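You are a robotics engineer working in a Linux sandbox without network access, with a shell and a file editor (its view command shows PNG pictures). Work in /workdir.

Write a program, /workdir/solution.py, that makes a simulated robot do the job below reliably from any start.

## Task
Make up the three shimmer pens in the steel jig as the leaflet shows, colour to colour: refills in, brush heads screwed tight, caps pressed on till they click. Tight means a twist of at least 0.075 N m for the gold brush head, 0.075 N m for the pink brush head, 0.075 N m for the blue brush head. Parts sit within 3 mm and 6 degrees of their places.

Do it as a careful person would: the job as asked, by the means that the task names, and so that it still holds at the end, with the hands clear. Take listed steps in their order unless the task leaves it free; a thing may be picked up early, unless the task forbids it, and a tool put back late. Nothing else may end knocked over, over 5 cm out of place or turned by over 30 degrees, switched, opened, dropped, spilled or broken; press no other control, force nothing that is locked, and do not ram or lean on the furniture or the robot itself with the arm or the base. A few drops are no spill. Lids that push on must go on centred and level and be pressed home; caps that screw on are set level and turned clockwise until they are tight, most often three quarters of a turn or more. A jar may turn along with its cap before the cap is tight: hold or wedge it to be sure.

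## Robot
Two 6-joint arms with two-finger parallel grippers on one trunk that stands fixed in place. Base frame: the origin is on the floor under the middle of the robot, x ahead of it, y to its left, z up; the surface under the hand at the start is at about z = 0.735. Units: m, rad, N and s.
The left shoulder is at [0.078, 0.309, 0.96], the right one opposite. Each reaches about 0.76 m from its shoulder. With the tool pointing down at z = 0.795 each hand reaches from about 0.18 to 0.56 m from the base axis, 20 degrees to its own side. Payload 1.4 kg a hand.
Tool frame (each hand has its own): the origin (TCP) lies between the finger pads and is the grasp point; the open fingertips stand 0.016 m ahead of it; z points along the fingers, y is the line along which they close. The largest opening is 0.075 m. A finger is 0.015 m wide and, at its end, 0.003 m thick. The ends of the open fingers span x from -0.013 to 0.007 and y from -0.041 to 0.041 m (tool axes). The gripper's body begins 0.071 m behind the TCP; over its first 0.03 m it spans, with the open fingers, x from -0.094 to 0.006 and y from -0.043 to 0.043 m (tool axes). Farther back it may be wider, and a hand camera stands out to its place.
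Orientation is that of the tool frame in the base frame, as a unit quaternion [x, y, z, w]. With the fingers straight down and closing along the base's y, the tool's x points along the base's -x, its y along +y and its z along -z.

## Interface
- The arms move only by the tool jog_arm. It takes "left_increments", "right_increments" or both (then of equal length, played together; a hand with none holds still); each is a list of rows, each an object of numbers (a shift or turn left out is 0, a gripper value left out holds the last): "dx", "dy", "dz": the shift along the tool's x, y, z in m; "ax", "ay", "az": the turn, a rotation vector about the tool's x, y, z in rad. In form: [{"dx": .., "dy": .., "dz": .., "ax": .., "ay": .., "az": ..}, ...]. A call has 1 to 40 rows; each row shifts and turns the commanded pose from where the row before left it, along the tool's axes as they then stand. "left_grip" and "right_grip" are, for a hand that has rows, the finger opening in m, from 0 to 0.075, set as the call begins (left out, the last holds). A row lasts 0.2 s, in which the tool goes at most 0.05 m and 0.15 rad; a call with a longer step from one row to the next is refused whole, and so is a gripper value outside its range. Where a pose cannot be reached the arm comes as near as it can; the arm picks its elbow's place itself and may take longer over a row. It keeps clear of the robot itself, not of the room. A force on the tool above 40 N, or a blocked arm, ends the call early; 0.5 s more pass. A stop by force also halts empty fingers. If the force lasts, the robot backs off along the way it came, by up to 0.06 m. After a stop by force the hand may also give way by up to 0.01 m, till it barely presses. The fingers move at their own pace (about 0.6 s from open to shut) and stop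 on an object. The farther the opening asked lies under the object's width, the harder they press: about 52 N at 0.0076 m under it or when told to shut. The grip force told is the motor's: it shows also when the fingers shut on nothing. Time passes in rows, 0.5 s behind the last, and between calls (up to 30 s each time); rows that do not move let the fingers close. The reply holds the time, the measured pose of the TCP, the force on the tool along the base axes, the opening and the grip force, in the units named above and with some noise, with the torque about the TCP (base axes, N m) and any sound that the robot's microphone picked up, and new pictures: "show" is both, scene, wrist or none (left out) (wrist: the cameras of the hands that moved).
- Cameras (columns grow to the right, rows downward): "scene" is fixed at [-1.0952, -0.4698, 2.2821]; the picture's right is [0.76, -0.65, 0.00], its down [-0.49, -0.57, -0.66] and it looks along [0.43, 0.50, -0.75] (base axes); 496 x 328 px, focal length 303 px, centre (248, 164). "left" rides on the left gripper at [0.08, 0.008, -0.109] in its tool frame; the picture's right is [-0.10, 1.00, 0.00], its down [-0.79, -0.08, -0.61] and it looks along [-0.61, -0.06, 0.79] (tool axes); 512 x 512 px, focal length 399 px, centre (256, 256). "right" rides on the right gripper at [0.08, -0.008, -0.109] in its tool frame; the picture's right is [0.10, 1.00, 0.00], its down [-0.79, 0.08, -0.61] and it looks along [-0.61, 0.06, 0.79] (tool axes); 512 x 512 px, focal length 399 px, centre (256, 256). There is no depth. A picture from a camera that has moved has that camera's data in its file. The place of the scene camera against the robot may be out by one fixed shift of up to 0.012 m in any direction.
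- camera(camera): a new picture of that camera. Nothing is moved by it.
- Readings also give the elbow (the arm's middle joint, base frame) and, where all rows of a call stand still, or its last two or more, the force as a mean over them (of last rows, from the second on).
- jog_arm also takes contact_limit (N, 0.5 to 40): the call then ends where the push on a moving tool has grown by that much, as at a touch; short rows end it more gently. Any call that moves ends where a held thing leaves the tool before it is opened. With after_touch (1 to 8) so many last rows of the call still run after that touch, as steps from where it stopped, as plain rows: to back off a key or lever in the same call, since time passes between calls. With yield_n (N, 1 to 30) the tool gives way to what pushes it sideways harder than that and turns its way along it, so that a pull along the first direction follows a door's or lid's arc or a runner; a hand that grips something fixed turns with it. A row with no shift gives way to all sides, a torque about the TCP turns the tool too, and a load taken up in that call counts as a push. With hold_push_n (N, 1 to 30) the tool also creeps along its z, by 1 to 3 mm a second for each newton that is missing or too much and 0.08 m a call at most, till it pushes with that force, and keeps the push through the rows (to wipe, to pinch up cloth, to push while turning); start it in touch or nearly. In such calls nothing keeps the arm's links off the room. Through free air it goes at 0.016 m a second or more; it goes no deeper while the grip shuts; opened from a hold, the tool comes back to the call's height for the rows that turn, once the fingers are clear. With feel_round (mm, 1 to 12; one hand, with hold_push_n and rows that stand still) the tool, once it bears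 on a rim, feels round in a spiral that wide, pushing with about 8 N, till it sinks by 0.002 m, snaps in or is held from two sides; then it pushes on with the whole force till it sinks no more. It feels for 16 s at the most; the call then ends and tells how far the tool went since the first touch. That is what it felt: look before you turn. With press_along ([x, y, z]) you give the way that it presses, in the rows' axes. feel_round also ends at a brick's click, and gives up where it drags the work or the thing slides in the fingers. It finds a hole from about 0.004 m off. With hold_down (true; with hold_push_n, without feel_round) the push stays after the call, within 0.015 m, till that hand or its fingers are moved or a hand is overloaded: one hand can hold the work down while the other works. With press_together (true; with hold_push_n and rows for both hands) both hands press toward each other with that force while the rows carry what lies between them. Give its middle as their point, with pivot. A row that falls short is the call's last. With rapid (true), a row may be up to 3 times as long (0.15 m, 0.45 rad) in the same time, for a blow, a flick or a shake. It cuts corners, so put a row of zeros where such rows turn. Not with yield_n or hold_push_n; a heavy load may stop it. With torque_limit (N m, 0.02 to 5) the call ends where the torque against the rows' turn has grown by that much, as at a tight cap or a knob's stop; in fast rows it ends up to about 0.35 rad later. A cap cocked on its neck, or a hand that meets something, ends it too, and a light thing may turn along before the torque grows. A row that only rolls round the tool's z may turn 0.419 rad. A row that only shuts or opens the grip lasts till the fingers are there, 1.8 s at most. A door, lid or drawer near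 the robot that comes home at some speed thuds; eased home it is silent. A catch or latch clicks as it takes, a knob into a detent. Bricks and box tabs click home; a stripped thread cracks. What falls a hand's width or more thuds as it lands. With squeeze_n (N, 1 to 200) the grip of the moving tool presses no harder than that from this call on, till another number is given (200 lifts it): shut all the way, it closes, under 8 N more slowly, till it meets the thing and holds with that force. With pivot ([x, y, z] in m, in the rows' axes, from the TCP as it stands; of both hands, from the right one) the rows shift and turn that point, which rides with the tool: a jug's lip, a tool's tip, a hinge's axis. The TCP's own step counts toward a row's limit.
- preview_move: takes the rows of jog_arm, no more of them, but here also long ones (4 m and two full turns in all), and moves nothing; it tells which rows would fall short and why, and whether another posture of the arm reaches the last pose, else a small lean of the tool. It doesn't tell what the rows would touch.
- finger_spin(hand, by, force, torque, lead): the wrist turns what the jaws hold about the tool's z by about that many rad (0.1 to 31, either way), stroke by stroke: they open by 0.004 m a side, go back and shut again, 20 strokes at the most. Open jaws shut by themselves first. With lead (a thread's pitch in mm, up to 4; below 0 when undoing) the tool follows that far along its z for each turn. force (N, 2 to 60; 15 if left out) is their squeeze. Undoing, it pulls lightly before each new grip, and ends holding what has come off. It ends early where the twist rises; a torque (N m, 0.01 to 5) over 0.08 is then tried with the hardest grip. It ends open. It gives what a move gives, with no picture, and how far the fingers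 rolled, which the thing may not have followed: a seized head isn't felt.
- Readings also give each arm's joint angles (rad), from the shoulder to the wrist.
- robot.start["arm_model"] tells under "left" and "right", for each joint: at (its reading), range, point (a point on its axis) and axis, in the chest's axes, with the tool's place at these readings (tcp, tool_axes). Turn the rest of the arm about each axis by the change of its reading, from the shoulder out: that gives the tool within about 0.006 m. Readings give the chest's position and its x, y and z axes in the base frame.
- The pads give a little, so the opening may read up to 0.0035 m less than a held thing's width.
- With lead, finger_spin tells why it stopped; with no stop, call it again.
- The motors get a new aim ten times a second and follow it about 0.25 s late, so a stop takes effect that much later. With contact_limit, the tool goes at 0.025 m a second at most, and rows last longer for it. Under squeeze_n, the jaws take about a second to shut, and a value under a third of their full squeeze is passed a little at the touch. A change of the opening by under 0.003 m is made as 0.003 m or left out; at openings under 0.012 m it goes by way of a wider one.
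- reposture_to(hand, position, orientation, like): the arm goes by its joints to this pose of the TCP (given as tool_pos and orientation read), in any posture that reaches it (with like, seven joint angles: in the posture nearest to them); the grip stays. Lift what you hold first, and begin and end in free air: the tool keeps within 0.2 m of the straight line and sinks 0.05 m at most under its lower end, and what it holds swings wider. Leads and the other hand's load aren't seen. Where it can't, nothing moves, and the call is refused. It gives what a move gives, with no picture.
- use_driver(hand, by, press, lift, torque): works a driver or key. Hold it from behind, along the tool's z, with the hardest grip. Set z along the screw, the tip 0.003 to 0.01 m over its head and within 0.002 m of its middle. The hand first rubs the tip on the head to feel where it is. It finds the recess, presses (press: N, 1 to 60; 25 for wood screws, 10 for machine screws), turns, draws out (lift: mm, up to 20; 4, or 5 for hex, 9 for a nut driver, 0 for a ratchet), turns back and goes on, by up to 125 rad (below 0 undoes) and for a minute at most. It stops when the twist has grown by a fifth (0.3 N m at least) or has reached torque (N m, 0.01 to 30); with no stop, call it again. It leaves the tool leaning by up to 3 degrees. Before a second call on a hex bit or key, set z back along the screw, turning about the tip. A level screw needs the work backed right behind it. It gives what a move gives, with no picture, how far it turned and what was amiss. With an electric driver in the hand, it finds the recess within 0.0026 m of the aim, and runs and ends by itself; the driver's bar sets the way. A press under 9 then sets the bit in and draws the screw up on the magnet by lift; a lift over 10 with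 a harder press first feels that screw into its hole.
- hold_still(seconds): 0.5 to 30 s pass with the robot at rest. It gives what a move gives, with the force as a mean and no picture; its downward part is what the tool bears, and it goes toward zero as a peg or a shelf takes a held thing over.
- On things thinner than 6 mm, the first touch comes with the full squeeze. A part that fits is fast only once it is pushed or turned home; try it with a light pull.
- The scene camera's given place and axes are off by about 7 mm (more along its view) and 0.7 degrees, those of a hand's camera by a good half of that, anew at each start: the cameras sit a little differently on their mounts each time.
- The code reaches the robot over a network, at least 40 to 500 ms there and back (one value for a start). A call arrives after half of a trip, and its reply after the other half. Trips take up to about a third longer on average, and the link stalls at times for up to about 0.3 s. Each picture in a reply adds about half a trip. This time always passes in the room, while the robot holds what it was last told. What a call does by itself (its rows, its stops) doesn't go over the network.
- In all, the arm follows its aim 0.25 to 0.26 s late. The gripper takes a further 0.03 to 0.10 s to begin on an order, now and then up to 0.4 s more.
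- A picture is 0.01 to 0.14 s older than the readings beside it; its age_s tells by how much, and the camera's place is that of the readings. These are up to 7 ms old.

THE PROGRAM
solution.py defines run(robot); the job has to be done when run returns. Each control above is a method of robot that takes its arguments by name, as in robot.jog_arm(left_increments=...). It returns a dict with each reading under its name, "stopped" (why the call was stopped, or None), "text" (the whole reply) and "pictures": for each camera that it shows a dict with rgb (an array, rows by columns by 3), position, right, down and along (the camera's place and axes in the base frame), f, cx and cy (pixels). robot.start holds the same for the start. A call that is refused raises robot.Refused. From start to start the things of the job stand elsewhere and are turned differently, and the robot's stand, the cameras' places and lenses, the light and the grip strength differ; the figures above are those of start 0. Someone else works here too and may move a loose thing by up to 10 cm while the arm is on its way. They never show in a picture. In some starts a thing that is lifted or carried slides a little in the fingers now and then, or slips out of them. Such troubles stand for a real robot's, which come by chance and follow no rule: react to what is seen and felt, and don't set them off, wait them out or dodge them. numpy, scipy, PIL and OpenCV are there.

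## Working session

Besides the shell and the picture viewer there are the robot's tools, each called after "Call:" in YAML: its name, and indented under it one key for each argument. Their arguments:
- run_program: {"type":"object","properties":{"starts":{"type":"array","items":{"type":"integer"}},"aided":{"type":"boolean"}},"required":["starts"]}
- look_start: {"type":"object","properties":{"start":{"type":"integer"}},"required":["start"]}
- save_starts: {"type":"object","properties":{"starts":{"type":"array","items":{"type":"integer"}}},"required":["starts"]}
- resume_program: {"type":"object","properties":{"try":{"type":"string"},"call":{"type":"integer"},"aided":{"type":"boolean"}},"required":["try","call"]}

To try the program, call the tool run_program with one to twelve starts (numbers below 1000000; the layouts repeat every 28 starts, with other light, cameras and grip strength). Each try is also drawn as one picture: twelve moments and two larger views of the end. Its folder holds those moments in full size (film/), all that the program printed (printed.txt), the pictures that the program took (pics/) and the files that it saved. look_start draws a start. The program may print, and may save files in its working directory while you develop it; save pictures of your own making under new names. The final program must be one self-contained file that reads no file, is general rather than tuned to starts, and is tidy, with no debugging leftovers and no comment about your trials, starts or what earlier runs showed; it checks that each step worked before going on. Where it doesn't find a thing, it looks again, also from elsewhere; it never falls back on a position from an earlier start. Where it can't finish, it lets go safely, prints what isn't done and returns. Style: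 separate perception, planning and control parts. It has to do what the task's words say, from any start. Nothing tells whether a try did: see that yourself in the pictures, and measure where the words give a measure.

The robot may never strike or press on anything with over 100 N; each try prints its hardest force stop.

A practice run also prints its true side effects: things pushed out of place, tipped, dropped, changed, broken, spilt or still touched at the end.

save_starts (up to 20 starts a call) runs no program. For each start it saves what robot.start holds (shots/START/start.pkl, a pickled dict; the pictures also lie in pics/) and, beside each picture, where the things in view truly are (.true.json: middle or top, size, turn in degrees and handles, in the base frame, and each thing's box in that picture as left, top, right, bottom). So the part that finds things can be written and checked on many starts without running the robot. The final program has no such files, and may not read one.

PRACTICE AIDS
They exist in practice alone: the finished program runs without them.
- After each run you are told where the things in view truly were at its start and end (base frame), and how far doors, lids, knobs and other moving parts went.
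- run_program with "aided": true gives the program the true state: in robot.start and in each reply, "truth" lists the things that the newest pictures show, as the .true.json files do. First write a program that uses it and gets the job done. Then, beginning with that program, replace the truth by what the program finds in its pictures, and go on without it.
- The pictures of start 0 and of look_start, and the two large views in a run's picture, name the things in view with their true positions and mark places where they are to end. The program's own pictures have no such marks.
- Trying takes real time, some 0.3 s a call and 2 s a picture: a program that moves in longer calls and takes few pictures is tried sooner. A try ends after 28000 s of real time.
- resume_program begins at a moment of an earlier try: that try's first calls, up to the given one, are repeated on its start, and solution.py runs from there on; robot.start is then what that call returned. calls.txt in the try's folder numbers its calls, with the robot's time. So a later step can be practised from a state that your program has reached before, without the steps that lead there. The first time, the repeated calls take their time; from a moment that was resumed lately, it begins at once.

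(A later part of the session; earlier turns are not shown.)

```bash
cd /workdir; wc -l dev/src/*; ls runs | tail -5
```

```text
   141 dev/src/01_geometry.py
   199 dev/src/02_things.py
   179 dev/src/03_kinematics.py
   624 dev/src/04_perception.py
   410 dev/src/05_planning.py
   211 dev/src/07_control.py
   288 dev/src/08_bench.py
   425 dev/src/09_job.py
  2477 total
033_start51
033_start52
033_start53
033_start54
033_start55
```

```bash
cd /workdir; cat dev/src/08_bench.py
```

```text
# ======================================================================================
# Keeping track of the desk
# ======================================================================================

SHOWN = 0.52
SIBLINGS = {BARREL: (BARREL, REFILL), REFILL: (BARREL, REFILL), HEAD: (HEAD, CAP), CAP: (HEAD, CAP)}


class PenMoved(Trouble):
    """The jig, or the pen in it, is not where it was."""


class Bench:
    """What is known of the desk, and the looking and moving that keeps it up to date."""
    # Views of one arm's half of the desk: ahead of and beside the jig, the turn and the slope.
    SWEEP = ((0.1, 0.17, 0.6, 50), (-0.1, 0.17, -0.6, 72), (0.02, 0.23, 0.0, 55),
             (-0.12, 0.36, -0.4, 72), (0.1, 0.35, -0.6, 50))
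    # Views of the desk's middle: so far to the arm's own side, the turn and the slope.
    MIDDLE = ((0.13, 0.0, 60), (0.06, 0.3, 53), (0.0, -0.3, 47), (-0.04, 0.3, 42),
              (0.2, 0.3, 55), (-0.1, 0.0, 40), (0.08, -0.4, 62), (0.0, 0.0, 55))

    def __init__(self, rig):
        self.rig = rig
        self.mat = Mat(np.array([0.2, -1.0]), np.array([0.76, 1.0]))
        self.jig = None
        self.parts = {}
        self.last_seen = {}
        self.pens = {}
        self.joined = set()
        self.stands = [(box((0.25, 0.8), (-0.8, 0.8), (0.7, 0.85)), np.eye(4))]

    def things(self, *skip):
        return [part for part in [*self.parts.values(), *self.pens.values()] if part not in skip]

    def solids(self):
        leaflet = (BACKDROP, pose((self.mat.high[0] + 0.012, 0, MAT_Z)))
        return self.stands + [leaflet] + (self.jig.solids() if self.jig else [])

    def space(self, *skip, others=(), give=0.0):
        return Space(self.mat, self.things(*skip), self.solids(), others, give)

    def blockers(self, *skip):
        return self.solids() + [solid for part in self.things(*skip) for solid in part.solids()]

    def nearest_arms(self, place):
        return sorted(self.rig.arms, key=lambda arm: np.linalg.norm(place - arm.chain.points[0]))

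    def pen_point(self, colour, height):
        """The point so high over a socket's floor, along the pen if there is one."""
        pen = self.pens.get(colour)
        return apply(pen.pose if pen else self.jig.socket(colour), height * Z)

    def near_pen(self, colour, place):
        return np.linalg.norm((place - self.pen_point(colour, 0.05))[:2]) < 0.025

    def sits(self, part):
        """Whether a part is on its pen or in its socket, as far down as it goes by its own weight."""
        fitting = FITTINGS[part.kind]
        miss = part.at(0) - self.pen_point(part.colour, fitting.rest)
        return (part.axis[2] > np.cos(7 * DEG) and np.linalg.norm(miss[:2]) < 0.003
                and fitting.home - fitting.rest - 0.004 < miss[2] < 0.0028)

    def forget(self, part):
        """Keep no more of a part than where to begin looking for it."""
        self.parts.pop((part.kind, part.colour), None)
        self.last_seen[part.kind, part.colour] = part.middle

    def join(self, kind, colour):
        """Count a part as one with its pen from now on."""
        part = self.parts.pop((kind, colour))
        self.pens[colour] = Part(FITTINGS[kind].pen, colour, self.pens.get(colour, part).pose)
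        self.joined.add((kind, colour))

    # ---- moving about ----

    def travel(self, arm, q, opening=None):
        other = self.rig.other(arm)
        space = self.space(others=[(other, other.q, other.opening)])
        stops = None if q is None else route(arm, arm.q, q, space, max(arm.opening, opening or 0), arm.load)
        if stops is None:
            raise Trouble(f"there is no clear way for the {arm.side} arm")
        arm.follow(stops, opening)
        arm.take_aim()

    def park(self, arm):
        q = np.r_[0.1 * np.sign(arm.chain.points[0, 1]), 0.1, 1.6, 1.2, arm.chain.rest[4], 0.0]
        if np.abs(arm.q - q).max() > 0.1:
            self.travel(arm, q)

    def look_at(self, arm, point, turn=0.0, slope=55 * DEG, distance=0.32, hiding=()):
        """A view of a point, turned so far from the arm's own bearing: a list of one or none."""
        other = self.rig.other(arm)
        bearing = azimuth(point - arm.chain.points[0]) + turn
        balls = np.array([np.r_[point + rise * Z, 0.012] for rise in (-0.006, 0.006)])
        q = plan_view(arm, balls, self.space(others=[(other, other.q, other.opening)]), about(bearing), slope, distance, hiding)
        if q is None:
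            return []
        self.travel(arm, q, OPEN)
        return [self.rig.look(arm)]

    def look_closely(self, point, slope, distance):
        """Two views of a point from well apart, by the nearer arm."""
        arm = self.nearest_arms(point)[0]
        self.park(self.rig.other(arm))
        hiding = self.jig.solids() + [solid for colour, pen in self.pens.items() if not self.near_pen(colour, point)
                                      for solid in pen.solids()]
        return [view for turn in (0.55, -0.55) for view in self.look_at(arm, point, turn, slope, distance, hiding)]

    def watch(self, arm, tools):
        """Bring the other hand's camera to where it sees, across this hand's own view, how its load
        meets the pen; the first of the tool poses that it will pass has the load at the mouth."""
        eye, load, pen = self.rig.other(arm), arm.load.moved(tools[0]), self.pens.get(arm.load.colour)
        readings = [q for q in map(arm.calibration.joints, tools) if q is not None] + [arm.q]
        space = self.space(others=[(arm, q, STYLES[load.kind].opening) for q in readings])
        balls = np.vstack([part.balls() for part in (load, pen) if part])
        balls = balls[np.abs(balls[:, 2] - load.at(0)[2]) < 0.04]
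        hiding = hand_solids(tools[0], arm.opening) + [solid for part in self.things(pen) for solid in part.solids()]
        self.travel(eye, plan_view(eye, balls, space, across(azimuth(tools[0][:3, 1]) - np.pi / 2), 30 * DEG, 0.22, hiding), OPEN)

    # ---- finding things ----

    def learn_mount(self, arm):
        """Find how the camera sits on the hand, from the fingers that it sees."""
        side = np.sign(arm.chain.points[0, 1])
        for y, slope in ((0.15, 60), (0.05, 50), (0.25, 68)):
            self.travel(arm, plan_view(arm, np.array([(0.52, y * side, MAT_Z, 0.0)]), self.space(), about(-0.3 * side), slope * DEG, 0.33))
            shots = []
            for opening in (0.035, OPEN):
                arm.grip(opening)
                shots.append((self.rig.picture(arm), arm.opening))
            mount, support = fit_mount(shots, arm.mount)
            trace('mount', arm.side, support)  # DEV
            if support > 0.6:
                arm.mount = mount
                return
        raise Trouble(f"the {arm.side} camera does not show its fingers clearly")

    def look_for_jig(self, arm):
        """The jig as one arm's camera finds it, and the views taken for that."""
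        side, views = np.sign(arm.chain.points[0, 1]), []
        for count, (y, turn, slope) in enumerate(self.MIDDLE, 1):
            views += [view for view in self.look_at(arm, np.array([0.52, y * side, MAT_Z]), turn * side, slope * DEG) if view.on_grid]
            jig = find_jig(views) if count >= 4 and len(views) >= 2 else None
            if jig:
                return jig, views
        raise Trouble("the jig is not to be seen")

    def sweep(self, arm, shift=0.0):
        side, centre = np.sign(arm.chain.points[0, 1]), self.jig.pose[:3, 3]
        return [view for x, y, turn, slope in self.SWEEP
                for view in self.look_at(arm, centre + (x, y * side, -JIG_HEIGHT), (turn + shift) * side, slope * DEG)]

    def note(self, views, kinds, colour, around=None):
        """Look for the loose ones among these parts in some views, and record what is found."""
        kinds = [kind for kind in kinds if (kind, colour) not in self.joined]
        known = [part for part in self.things() if part.colour != colour or part.kind not in kinds]
        found = find_parts(views, kinds, colour, self.mat, [part for part in known if part.colour == colour],
                           self.jig.solids(), around)
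        for part in found:
            self.parts = {key: other for key, other in self.parts.items() if other in known or not overlap(part, other)}
        self.parts.update({(part.kind, colour): part for part in found})
        return {part.kind: part for part in found}

    def survey(self):
        """Calibrate both arms on one and the same grid, and find the jig, the mat and the parts."""
        halves = []
        for arm in self.rig.arms:
            self.learn_mount(arm)
            jig, views = self.look_for_jig(arm)
            if halves:
                cells = np.round((self.jig.pose - jig.pose)[:3, 3] / GRID_PITCH) * GRID_PITCH
                arm.calibration.move_world(cells)
                for view in views:
                    view.move(cells)
                trace('jig', cells, (self.jig.pose - jig.pose)[:3, 3] * 1e3)  # DEV
            else:
                self.jig = jig
            halves.append(views + self.sweep(arm))
            self.park(arm)
        self.mat = find_mat(halves[0] + halves[1])
        for kinds, order in (((BARREL, REFILL), halves), ((HEAD, CAP), halves[::-1])):
            for colour, views in itertools.product(COLOURS, order):
                missing = [kind for kind in kinds if (kind, colour) not in self.parts]
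                if missing:
                    self.note(views, missing, colour)
        self.stands = [(STAND, pose(part.at(0))) for part in self.things() if part.upright and part.kind in SIBLINGS[BARREL]]
        case('survey', halves[0] + halves[1], None, self)  # DEV

    def find(self, kind, colour, place):
        """Look closely for a part where it should be, where its like is, round about, and all over."""
        others = [part.middle for (other, hue), part in self.parts.items()
                  if hue == colour and other is not kind and other in SIBLINGS[kind]]
        spots = [] if place is None else [(place, 0.04), (place, 0.15)]
        for spot, radius in spots + [(spot, 0.04) for spot in others]:
            views = self.look_closely(spot, 55 * DEG, 0.19 + radius)
            case('find', views, Part(kind, colour, pose(spot)), self)  # DEV
            part = self.note(views, SIBLINGS[kind], colour, (spot, radius)).get(kind) if views else None
            for v in views: shot(v, 'find', [part] if part else [], spot if radius < 0.1 else None)  # DEV
            if part:
                return part if radius < 0.1 else self.find_again(part)
        for shift, arm in itertools.product((0.0, 0.4), self.nearest_arms(self.jig.pose[:3, 3] if place is None else place)):
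            self.park(self.rig.other(arm))
            views = self.sweep(arm, shift) + self.look_for_jig(arm)[1]
            part = self.note(views, SIBLINGS[kind], colour).get(kind)
            if part:
                return self.find_again(part)
        self.parts.pop((kind, colour), None)
        raise Trouble(f"the {colour} {kind.name} is not to be seen")

    def find_again(self, part):
        """Make sure of a part that was seen from afar."""
        views = self.look_closely(part.middle, 55 * DEG, 0.23)
        near = self.note(views, SIBLINGS[part.kind], part.colour, (part.middle, 0.04)).get(part.kind) if views else None
        for v in views: shot(v, 'again', [near] if near else [], part.middle)  # DEV
        if near is None:
            raise Trouble(f"the {part} is not where it seemed to be")
        return near

    def find_jig_again(self, arm):
        """See where the jig stands now; its pens have gone with it."""
        jig = self.look_for_jig(arm)[0]
        by = jig.socket(COLOURS[0]) @ inv(self.jig.socket(COLOURS[0]))
        for pen in self.pens.values():
            pen.pose = by @ pen.pose
        self.jig = jig

    # ---- looking at the pens ----

    def follow_pen(self, colour, views, hiding):
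        """Follow a pen as it rocks in its socket, and shift each view sideways till it has the pen's
        top in its place."""
        pen = self.pens.get(colour)
        hiding = [solid for solid in self.blockers(pen) + hiding if pen or solid[0] is not JIG_BLOCK]
        thing, top = (pen, pen.kind.length * Z) if pen else (self.jig, self.jig.sockets[colour] * Y)
        if pen:
            pen.pose = pose(pen.at(0), self.jig.pose[:3, :3])

        def fit_in(some, shifts, tilt, height):
            turns = np.diag([tilt, tilt, 0.03] if pen else [0.001, 0.001, tilt / 10]) ** 2
            spread = block_diag(shifts, turns)
            if pen is None:
                return fit_jig(self.jig, some, spread, hiding)
            return fit_part(pen, some, spread, hiding, (12, 7, 4, 2.5, 2), pen.at(height))

        sure = [view for view in views if view.doubt < 0.0004]
        fit = fit_in(sure, np.diag([0.0005, 0.0005, 0.0002]) ** 2, 0.015, 0.01)
        self.note_ = ['%.2f' % fit.support]  # DEV
        if fit.support > SHOWN:
            thing.pose = fit.pose
        supports = []
        for view in views:
            sight = unit(apply(thing.pose, top) - view.eye)
            level = unit(np.cross(sight, Z))
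            ways = np.array([level, 0.45 * np.cross(sight, level), 0.1 * sight]) * (0.001 if view in sure else 0.003)
            fit = fit_in([view], ways.T @ ways, 0.015, top[2])
            self.note_.append('%.2f/%d d%.2f' % (fit.support, fit.count, view.doubt * 1e3) + str(apply(thing.pose, top) * 1e3 - apply(fit.pose, top) * 1e3))  # DEV
            if fit.asked >= 20:
                supports.append(fit.support)
            if fit.asked >= 20 and fit.support > SHOWN:
                view.move(apply(thing.pose, top) - apply(fit.pose, top))
        if min(supports, default=1) < SHOWN:
            for v in views: shot(v, 'pen?', [pen] if pen else [], self.pen_point(colour, 0.05))  # DEV
            raise PenMoved(f"the place of the {colour} pen is not as it was")

    def see_on_pen(self, kind, colour, views):
        """A part as the views show it on its pen or in its socket, seated or not; or None."""
        base = self.pens[colour].pose if colour in self.pens else self.jig.socket(colour)
        part = Part(kind, colour, base @ pose(FITTINGS[kind].rest * Z))
        self.forget(part)
        if not views:
            return None
        case('rest', views, part, self)  # DEV
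        self.follow_pen(colour, views, part.solids() if kind is not REFILL else [])
        part.pose = shifted(part.pose, self.pen_point(colour, FITTINGS[kind].rest) - part.at(0))
        blockers, reaches = self.blockers(), (9, 5, 2.5, 2)
        fit = fit_part(part, views, free_spread(part, 0.0006, 0.003, 0.02, 0.03), blockers, reaches)
        if fit.support < 0.75:
            perched = find_perched(views, part)
            other = fit_part(perched, views, free_spread(perched, 0.002, 0.003, 0.06), blockers, reaches)
            trace(' perched %.2f' % other.support, other.count, 'plain %.2f' % fit.support, fit.count)  # DEV
            fit = fit.unless(other) if other.support > fit.support else fit
        part.pose = fit.pose
        trace(' rest', self.note_, '%.2f' % fit.support, fit.count, (part.at(0) - self.pen_point(colour, FITTINGS[kind].rest)) * 1e3, part.axis)  # DEV
        for v in views: shot(v, 'rest', [part], part.at(0.7 * kind.length))  # DEV
        if fit.support < 0.55 or fit.count < 12:
            return None
        self.parts[kind, colour] = part
        return part
```

```bash
cd /workdir; cat dev/src/09_job.py
```

```text
# ======================================================================================
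# The job
# ======================================================================================

class Job:
    """The leaflet's steps, each checked and tried again if need be."""
    TRIES = 5
    SCREW_SQUEEZE, TIGHT_TWIST, MOST_STROKES = 16.0, 0.11, 30
    PRESS_FORCES = (5, 9, 12, 14, 16, 18, 20, 22)

    def __init__(self, rig):
        self.rig, self.bench = rig, Bench(rig)
        self.troubles, self.clicked = {}, set()

    def run(self):
        bench = self.bench
        bench.survey()
        mark(self, 'survey')  # DEV
        self.steps()

    def steps(self):
        bench, before = self.bench, None
        for kind in FITTINGS:
            supply = np.mean([part.middle for part in bench.things() if part.kind is kind] or [np.zeros(3)], axis=0)
            farthest_first = sorted(COLOURS, key=lambda colour: -np.linalg.norm(bench.jig.socket(colour)[:3, 3] - supply))
            for colour in 2 * farthest_first:
                if (kind, colour) not in bench.joined and (before is None or (before, colour) in bench.joined):
                    self.fit(kind, colour)
                    mark(self, f'{kind.name[-4:].strip()}_{colour}')  # DEV
            before = kind

    def fit(self, kind, colour):
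        """Join one part to its pen, taking up from wherever a failed try left it."""
        for attempt in range(self.TRIES):
            try:
                arm = self.holder() or self.fetch(kind, colour, in_doubt=attempt > 0)
                if arm is not None:
                    self.seat(arm)
                if kind is HEAD:
                    self.screw(colour)
                if kind is CAP:
                    self.press(colour)
                self.bench.join(kind, colour)
                return
            except Trouble as trouble:
                trace('TROUBLE', kind.name, colour, trouble)  # DEV
                self.troubles[kind, colour] = str(trouble)
                self.recover(trouble, (kind, colour))
        self.put_away()

    def holder(self):
        return next((arm for arm in self.rig.arms if arm.holding), None)

    # ---- taking and laying down ----

    def locate(self, kind, colour, in_doubt):
        """Where a part is now: on its pen, or wherever else it has got to."""
        bench = self.bench
        part = bench.parts.get((kind, colour))
        place = part.middle if part else bench.last_seen.get((kind, colour))
        if place is not None and bench.near_pen(colour, place):
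            rest = bench.pen_point(colour, FITTINGS[kind].rest + 0.7 * kind.length)
            found = bench.see_on_pen(kind, colour, bench.look_closely(rest, 35 * DEG, 0.22))
            return found or bench.find(kind, colour, np.r_[place[:2], MAT_Z])
        return part if part and part.upright and not in_doubt else bench.find(kind, colour, place)

    def planner(self, arm, part, spare=ROOMY, give=0.003):
        bench = self.bench
        pen_space = bench.space(part, bench.pens.get(part.colour))
        space = pen_space if part.upright and bench.near_pen(part.colour, part.middle) else bench.space(part, give=give)
        return Fetching(arm, part, bench.jig.socket(part.colour), space, pen_space, spare)

    def fetch(self, kind, colour, in_doubt):
        """Get a part into one of the hands, in a grip that can seat it.

        Gives that arm, or None if the part turns out to sit on its pen already.
        """
        for _ in range(4):
            part = self.locate(kind, colour, in_doubt)
            if self.bench.sits(part):
                return None
            arm, target, hold, laying = self.plan_fetch(part)
            trace('direct' if laying is None else 'relay', target, arm.side, target.middle * 1e3, target.axis, 'cost %.2f lean %.0f open %.3f' % (hold.cost, hold.lean / DEG, hold.opening), '' if laying is None else hold.load.moved(laying).middle * 1e3)  # DEV
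            self.take(arm, target, hold)
            if laying is None:
                return arm
            self.lay(arm, laying, hold.opening)
            in_doubt = True
        raise Trouble(f"the {colour} {kind.name} will not lie so that it can be taken")

    def plan_fetch(self, part):
        """The arm, the part to take first, the hold, and the tool pose to lay it down if it has to be.

        A part that is hemmed in is taken with fingers barely open, or has a neighbour moved away.
        """
        bench = self.bench
        beside = [other for other in bench.parts.values()
                  if other is not part and not other.upright and np.linalg.norm(other.middle - part.middle) < 0.08]
        beside.sort(key=lambda other: np.linalg.norm(other.middle - part.middle))
        for target, spare, give in ([(part, ROOMY, 0.003), (part, TIGHT, 0.003)] + [(other, TIGHT, 0.003) for other in beside]
                                    + [(target, TIGHT, 0.009) for target in [part] + beside]):
            planners = [self.planner(arm, target, spare, give) for arm in bench.nearest_arms(target.middle)]
            for planner in planners if target is part else []:
                hold = planner.direct(part)[1]
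                if hold:
                    return planner.arm, part, hold, None
            for planner in planners:
                plan = planner.relay()
                if plan:
                    return planner.arm, target, *plan
        raise Trouble(f"no hand can take the {part} where it is")

    def take(self, arm, part, hold):
        bench = self.bench
        bench.park(self.rig.other(arm))
        bench.travel(arm, reach(arm, hold.tool @ pose(-APPROACH * Z), 0.0), hold.opening)
        views = [self.rig.look(arm)]
        case('take', views, part, bench)  # DEV
        fit = fit_part(part, views, resting_spread(part, 0.003, 0.05), bench.blockers(part), (12, 7, 4, 2.5, 2))
        seen = Part(part.kind, part.colour, fit.pose)
        trace(' pre', views[0].on_grid, 'support %.2f presence %.2f' % (fit.support, presence(views, seen)), pose_gap(part.pose, fit.pose) * 1e3)  # DEV
        shot(views[0], 'pre', [seen], part.middle)  # DEV
        if (fit.support + presence(views, seen) < 0.9 or np.linalg.norm(seen.middle - part.middle) > 0.008
                or part.kind is CAP and band_evidence(views, seen) < -0.2):
            bench.forget(part)
            raise Trouble(f"the {part} is no longer where it was")
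        tool = fit.pose @ inv(part.pose) @ hold.tool
        tool = tool if part.upright else pose(tool[:3, 3], hold.tool[:3, :3])
        arm.slide(shifted(tool, 0.002 * Z), 0.005)
        arm.settle(tool)
        trace(' settled', pose_gap(arm.tool, tool) * 1e3)  # DEV
        arm.grip(0.0)
        trace(' width', arm.opening)  # DEV
        bench.forget(part)
        widest = 2 * BARREL.radius + 0.0008 if part.kind is BARREL and part.upright else hold.opening - 0.004
        if not 1.4 * part.kind.radius < arm.opening < widest:
            arm.grip(hold.opening)
            raise Trouble(f"the fingers did not close squarely on the {part}")
        arm.load = Part(part.kind, part.colour, hold.load.pose)
        self.lift(arm, hold.lift)

    def lift(self, arm, rise):
        """Raise a load so far, or clear of its pen if it is there."""
        load = arm.load.moved(arm.tool)
        if load.upright and self.bench.near_pen(load.colour, load.at(0)):
            rise = (self.bench.pen_point(load.colour, FITTINGS[load.kind].mouths[0][0] + OVERHEAD) - load.at(0))[2]
        if rise > 0.003:
            arm.slide(shifted(arm.tool, rise * Z), 0.004)

    def let_go(self, arm, opening):
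        """Open the fingers and draw them back."""
        part, arm.load = arm.load.moved(arm.tool), None
        self.bench.parts[part.kind, part.colour] = part
        arm.grip(opening)
        arm.slide(arm.tool @ pose(-APPROACH * Z))

    def lay(self, arm, tool, opening):
        self.bench.travel(arm, reach(arm, shifted(tool, 0.025 * Z), 0.0))
        arm.slide(shifted(tool, 0.003 * Z), 0.004)
        arm.settle(tool)
        self.let_go(arm, opening)

    def put_away(self):
        """Lay whatever a hand still holds on the mat."""
        arm = self.holder()
        if arm is not None:
            self.bench.park(self.rig.other(arm))
            opening = min(OPEN, arm.opening + 0.018)
            tool = self.planner(arm, arm.load.moved(arm.tool)).laying(arm.load, opening, anyhow=True)
            if tool is None:
                raise Trouble(f"there is no room to lay the {arm.load} down")
            self.lay(arm, tool, opening)

    # ---- bringing a part to its pen ----

    def sight(self, arm, search=False, sunk=False):
        """See with both cameras where a held part and its pen are; gives the part."""
        bench, views = self.bench, [self.rig.look(arm), self.rig.look(self.rig.other(arm))]
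        part = arm.load.moved(arm.tool)
        case('search' if search else 'sight', views, part, bench)  # DEV
        bench.follow_pen(part.colour, views, part.solids())
        arm.stands_as(views[0])
        part = arm.load.moved(arm.tool)
        fit = fit_in_hand(part, views, arm.tool, bench.blockers(), sunk)
        if search or fit.support < (0.55 if sunk else 0.7):
            fit = fit.unless(fit_in_hand(find_in_hand(views, part, arm.tool), views, arm.tool, bench.blockers()))
        trace('  sight pen', bench.note_, 'part %.2f' % fit.support, fit.count, pose_gap(part.pose, fit.pose) * 1e3)  # DEV
        part.pose = fit.pose
        if search or fit.support < 0.7: [shot(v, 'sight', [part] + [p for p in [bench.pens.get(part.colour)] if p], part.at(0.005)) for v in views]  # DEV
        if fit.support < 0.55:
            raise Trouble(f"the {part} is not to be made out in the fingers")
        arm.load = part.moved(inv(arm.tool))
        return part

    def tool_at(self, arm, axes, height):
        """The tool pose that has its load so high over the socket's floor."""
        return pose(self.bench.pen_point(arm.load.colour, height), axes) @ inv(arm.load.pose)

    def load_height(self, arm):
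        return (arm.load.moved(arm.tool).at(0) - self.bench.pen_point(arm.load.colour, 0.0))[2]

    def present(self, arm):
        """Carry a held part over its pen, with the other camera watching; gives the axes to seat it in."""
        bench, load = self.bench, arm.load
        fitting, pen = FITTINGS[load.kind], bench.pens.get(load.colour)
        top = fitting.mouths[0][0]
        for attempt in range(3):
            cost, axes = plan_placing(arm, bench.space(pen), arm.load, bench.jig.socket(load.colour))
            if cost == np.inf:
                self.put_away()
                raise Trouble(f"the {load} cannot be seated as it is held")
            over = self.tool_at(arm, axes, top + OVERHEAD)
            if attempt and np.linalg.norm(pose_gap(arm.tool, over)[3:]) < 0.2:
                break
            bench.park(self.rig.other(arm))
            bench.travel(arm, reach(arm, over, 0.0))
            bench.watch(arm, [self.tool_at(arm, axes, fitting.mouths[-1][0]),
                              self.tool_at(arm, axes, release_height(arm.load) - 0.008) @ pose(-0.02 * Z)])
            self.sight(arm, search=True)
        return axes

    def seat(self, arm):
        """Lead a held part into its socket or onto its pen, and let it go there."""
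        bench, load, fitting = self.bench, arm.load, FITTINGS[arm.load.kind]
        axes, clicks = self.present(arm), self.rig.clicks
        for mouth, tolerance in fitting.mouths:
            self.enter(arm, axes, mouth, tolerance)
        release = release_height(arm.load)
        for _ in range(3):
            trace('  lowered, over release by %.1f' % ((self.load_height(arm) - release) * 1e3))  # DEV
            if self.load_height(arm) < release:
                break
            arm.slide(self.tool_at(arm, axes, release - 0.008), 0.002)
        if self.load_height(arm) > (release + fitting.mouths[-1][0]) / 2:
            raise Trouble(f"the {load} will not go down")
        if load.kind is CAP and self.rig.clicks > clicks:
            self.clicked.add(load.colour)
        self.let_go(arm, STYLES[load.kind].opening)
        part = bench.see_on_pen(load.kind, load.colour, [self.rig.look(arm), self.rig.look(self.rig.other(arm))])
        if part is None or not bench.sits(part):
            raise Trouble(f"the {load} does not sit in its place")

    def line_up(self, arm, axes, mouth, tolerance, aside):
        """Bring a held part just over a mouth, so that a dip will take it in."""
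        def goal(height):
            point = self.bench.pen_point(arm.load.colour, mouth) + aside
            return pose(point - arm.dipping(arm.load.at(0), np.clip(height, 0.002, 0.0045)), axes)

        hover = goal(0.0035) @ inv(arm.load.pose)
        arm.slide(hover, 0.002)
        arm.settle(hover, arm.load.at(0), max(tolerance, 0.0008))
        for _ in range(12):
            part = self.sight(arm)
            wanted = goal(self.load_height(arm) - mouth)
            gap = pose_gap(part.pose, wanted)
            gap[3:] *= ramp(np.abs(gap[3:]), 0.015, 0.05)
            trace('   gap', gap * 1e3, 'height %.1f' % ((self.load_height(arm) - mouth) * 1e3))  # DEV
            if np.linalg.norm(gap[:2]) < tolerance and abs(gap[2]) < 0.0015 and np.abs(gap[3:]).max() < 0.07:
                return
            if np.linalg.norm(gap[:3]) > 0.0025:
                arm.settle(wanted @ inv(arm.load.pose), arm.load.at(0), 0.0008)
            else:
                arm.nudge(gap, arm.load.at(0), 0.8 * tolerance)

    def enter(self, arm, axes, mouth, tolerance):
        """Dip a held part into or over a mouth, trying a little to each side if it bears on the rim."""
        ahead = unit(arm.tool[:3, 2] * (1, 1, 0))
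        for forward, left in ((0, 0), (0, 0), (1, 0), (-1, 0), (0, 1), (0, -1)):
            self.line_up(arm, axes, mouth, tolerance, 0.0007 * (forward * ahead + left * np.cross(Z, ahead)))
            for more in (0.0, 0.001, 0.004):
                height = self.load_height(arm) - mouth
                if height > -0.003:
                    arm.dip(arm.load.at(0), height + 0.004 + more)
            miss = self.sight(arm, sunk=arm.load.kind in (BARREL, REFILL)).at(0) - self.bench.pen_point(arm.load.colour, mouth)
            trace('   dipped', miss * 1e3)  # DEV
            if miss[2] < -0.0025 and np.linalg.norm(miss[:2]) < tolerance + 0.003:
                return
            trace('   MISSED')  # DEV
            arm.slide(shifted(arm.tool, (0.004 - min(miss[2], 0)) * Z), 0.002)
        raise Trouble(f"the {arm.load} does not find its way in")

    # ---- screwing and pressing ----

    def come_round(self, part, height, plan):
        """Bring open fingers round a part that sits on its pen; gives the arm, its way and the point between them."""
        bench = self.bench
        space = bench.space(part, bench.pens[part.colour])
        cost, way, arm = min(((*plan(arm, space, part.at(height)), arm) for arm in self.rig.arms), key=lambda option: option[0])
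        if way is None:
            raise Trouble(f"no hand can work on the {part}")
        trace(' work', arm.side, 'lean %.0f sweep %.0f' % (way.lean / DEG, (way.first - way.last) / DEG))  # DEV
        bench.park(self.rig.other(arm))
        bench.travel(arm, reach(arm, way.tool(part.at(height)) @ pose(-APPROACH * Z), 0.0), way.OPENING)
        point = self.height_on_pen(arm, part, height)[0]
        arm.slide(way.tool(point), 0.005)
        return arm, way, point

    def height_on_pen(self, arm, part, height):
        """Look at a part on its pen; gives a point so high on it, and its own height over the socket's floor."""
        bench, views = self.bench, [self.rig.look(arm)]
        pen = bench.pens[part.colour]
        own = (part.at(0) - pen.at(0))[2]
        case("onpen", views, part, bench)  # DEV
        bench.follow_pen(part.colour, views, part.solids())
        part.pose = pen.pose @ pose(own * Z)
        fit = fit_part(part, views, free_spread(part, 0.0005, 0.003, 0.01), bench.blockers(part), (12, 7, 4, 2.5, 2))
        part.pose = fit.pose
        trace(' on pen', views[0].on_grid, bench.note_, '%.2f' % fit.support, 'height %.1f' % ((part.at(0) - pen.at(0))[2] * 1e3))  # DEV
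        shot(views[0], 'on pen', [part, pen], part.at(0.01))  # DEV
        if fit.support < 0.5:
            raise Trouble(f"the {part} is no longer on its pen")
        return part.at(height), (part.at(0) - pen.at(0))[2]

    def close_round(self, arm, way, point, part, squeeze):
        arm.settle(way.tool(point), way.DEPTH * Z)
        arm.grip(0.0, squeeze)
        if abs(arm.opening - 2 * part.kind.radius) > 0.004:
            raise Trouble(f"the fingers did not close round the {part}")

    def stroke(self, arm, way, point, force):
        """Turn the hand clockwise about a pen; gives the mean torque against it."""
        torques, count = [], int((way.first - way.last) / (9 * DEG)) + 1
        for shares in np.linspace(0, 1, 3 * count + 1)[1:].reshape(3, count):
            arm.drive(self.arc(arm, way, point, shares), point=way.DEPTH * Z, force=force)
            torques.append(arm.torque[2])
        arm.relax()
        return np.mean(torques)

    @staticmethod
    def arc(arm, way, point, shares):
        path = [reach(arm, way.tool(point, share), 0.0) for share in shares]
        if any(q is None for q in path):
            raise Trouble(f"the {arm.side} arm cannot turn about the pen")
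        return path

    def screw(self, colour):
        """Turn a head stroke by stroke till the fingers slip on it with well over the twist that is asked."""
        head, fitting = self.bench.parts[HEAD, colour], FITTINGS[HEAD]
        arm, way, point = self.come_round(head, 0.012, plan_strokes)
        idle, tight, turned = self.stroke(arm, way, point, 0.0), 0, 0.0
        for _ in range(self.MOST_STROKES):
            arm.follow(self.arc(arm, way, point, np.linspace(1, 0, 16)[1:]))
            arm.take_aim()
            self.close_round(arm, way, point, head, self.SCREW_SQUEEZE + max(0.0, turned - 15))
            twist = self.stroke(arm, way, point, 2.0) - idle
            arm.grip(way.OPENING)
            tight, turned = (tight + 1) * (twist > self.TIGHT_TWIST), turned + way.first - way.last
            trace('  stroke idle %.2f twist %.2f turned %.0f' % (idle, twist, turned / DEG))  # DEV
            if tight == 2:
                break
        arm.slide(arm.tool @ pose(-APPROACH * Z))
        head.pose = shifted(head.pose, self.bench.pen_point(colour, fitting.home + 0.001) - head.at(0))
        if self.height_on_pen(arm, head, 0.0)[1] > fitting.home + 0.002 or tight < 2:
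            raise Trouble(f"the {head} is not screwed down tight")

    def press(self, colour):
        """Push a cap down, harder and harder, till it is heard to click."""
        cap = self.bench.parts[CAP, colour]
        arm, way, point = self.come_round(cap, 0.028, plan_press)
        self.close_round(arm, way, point, cap, 30.0)
        q, before = arm.q, self.rig.clicks
        for force in self.PRESS_FORCES:
            arm.send([arm.easy_aim(q) + arm.push_lead(q, way.DEPTH * Z, force)], rests=2)
            if self.rig.clicks > before or colour in self.clicked and force > 15:
                self.clicked.add(colour)
                break
        trace('  pressed', force, self.rig.reply[arm.side + '_ft_force'], self.rig.clicks)  # DEV
        arm.relax()
        arm.grip(way.OPENING)
        arm.slide(arm.tool @ pose(-APPROACH * Z))
        if self.height_on_pen(arm, cap, 0.0)[1] > FITTINGS[CAP].home + 0.0025 or colour not in self.clicked:
            raise Trouble(f"the {cap} did not click")

    # ---- when something has gone wrong ----

    def draw_back(self, arm):
        """Get a hand away from what it was at: a load straight up, empty fingers open and backward."""
        if arm.holding:
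            self.lift(arm, MAT_Z + 0.03 - arm.load.moved(arm.tool).bottom)
            return
        if arm.load:
            self.bench.forget(arm.load.moved(arm.tool))
            arm.load = None
        if arm.opening < 0.03:
            arm.grip(0.035)
        if self.bench.space().hand_gap(arm.tool, arm.opening) < 0.012:
            arm.slide(arm.tool @ pose(-APPROACH * Z))

    def recover(self, trouble, wanted):
        try:
            for arm in self.rig.arms:
                self.draw_back(arm)
            holder = self.holder()
            if isinstance(trouble, PenMoved):
                free = self.rig.other(holder) if holder else self.rig.left
                self.bench.park(self.rig.other(free))
                self.bench.find_jig_again(free)
            if holder and (holder.load.kind, holder.load.colour) != wanted:
                self.put_away()
        except Trouble as more:
            print(f"While backing off: {more}.")

    def finish(self):
        """Let go safely, take the hands clear, and say what is not done."""
        actions = [functools.partial(self.draw_back, arm) for arm in self.rig.arms] + [self.put_away]
        for action in actions + [functools.partial(self.bench.park, arm) for arm in 2 * self.rig.arms]:
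            try:
                action()
            except Trouble as trouble:
                print(f"While clearing up: {trouble}.")
        undone = [(kind, colour) for colour in COLOURS for kind in FITTINGS if (kind, colour) not in self.bench.joined]
        for kind, colour in undone:
            print(f"Not done: the {colour} {kind.name} ({self.troubles.get((kind, colour), 'not reached')}).")
        if not undone:
            print("All three pens are made up: refills in, heads tight, caps clicked.")


def run(robot):
    job = Job(Rig(robot))
    try:
        job.run()
    except Trouble as trouble:
        print(f"Cannot go on: {trouble}.")
    finally:
        job.finish()
```

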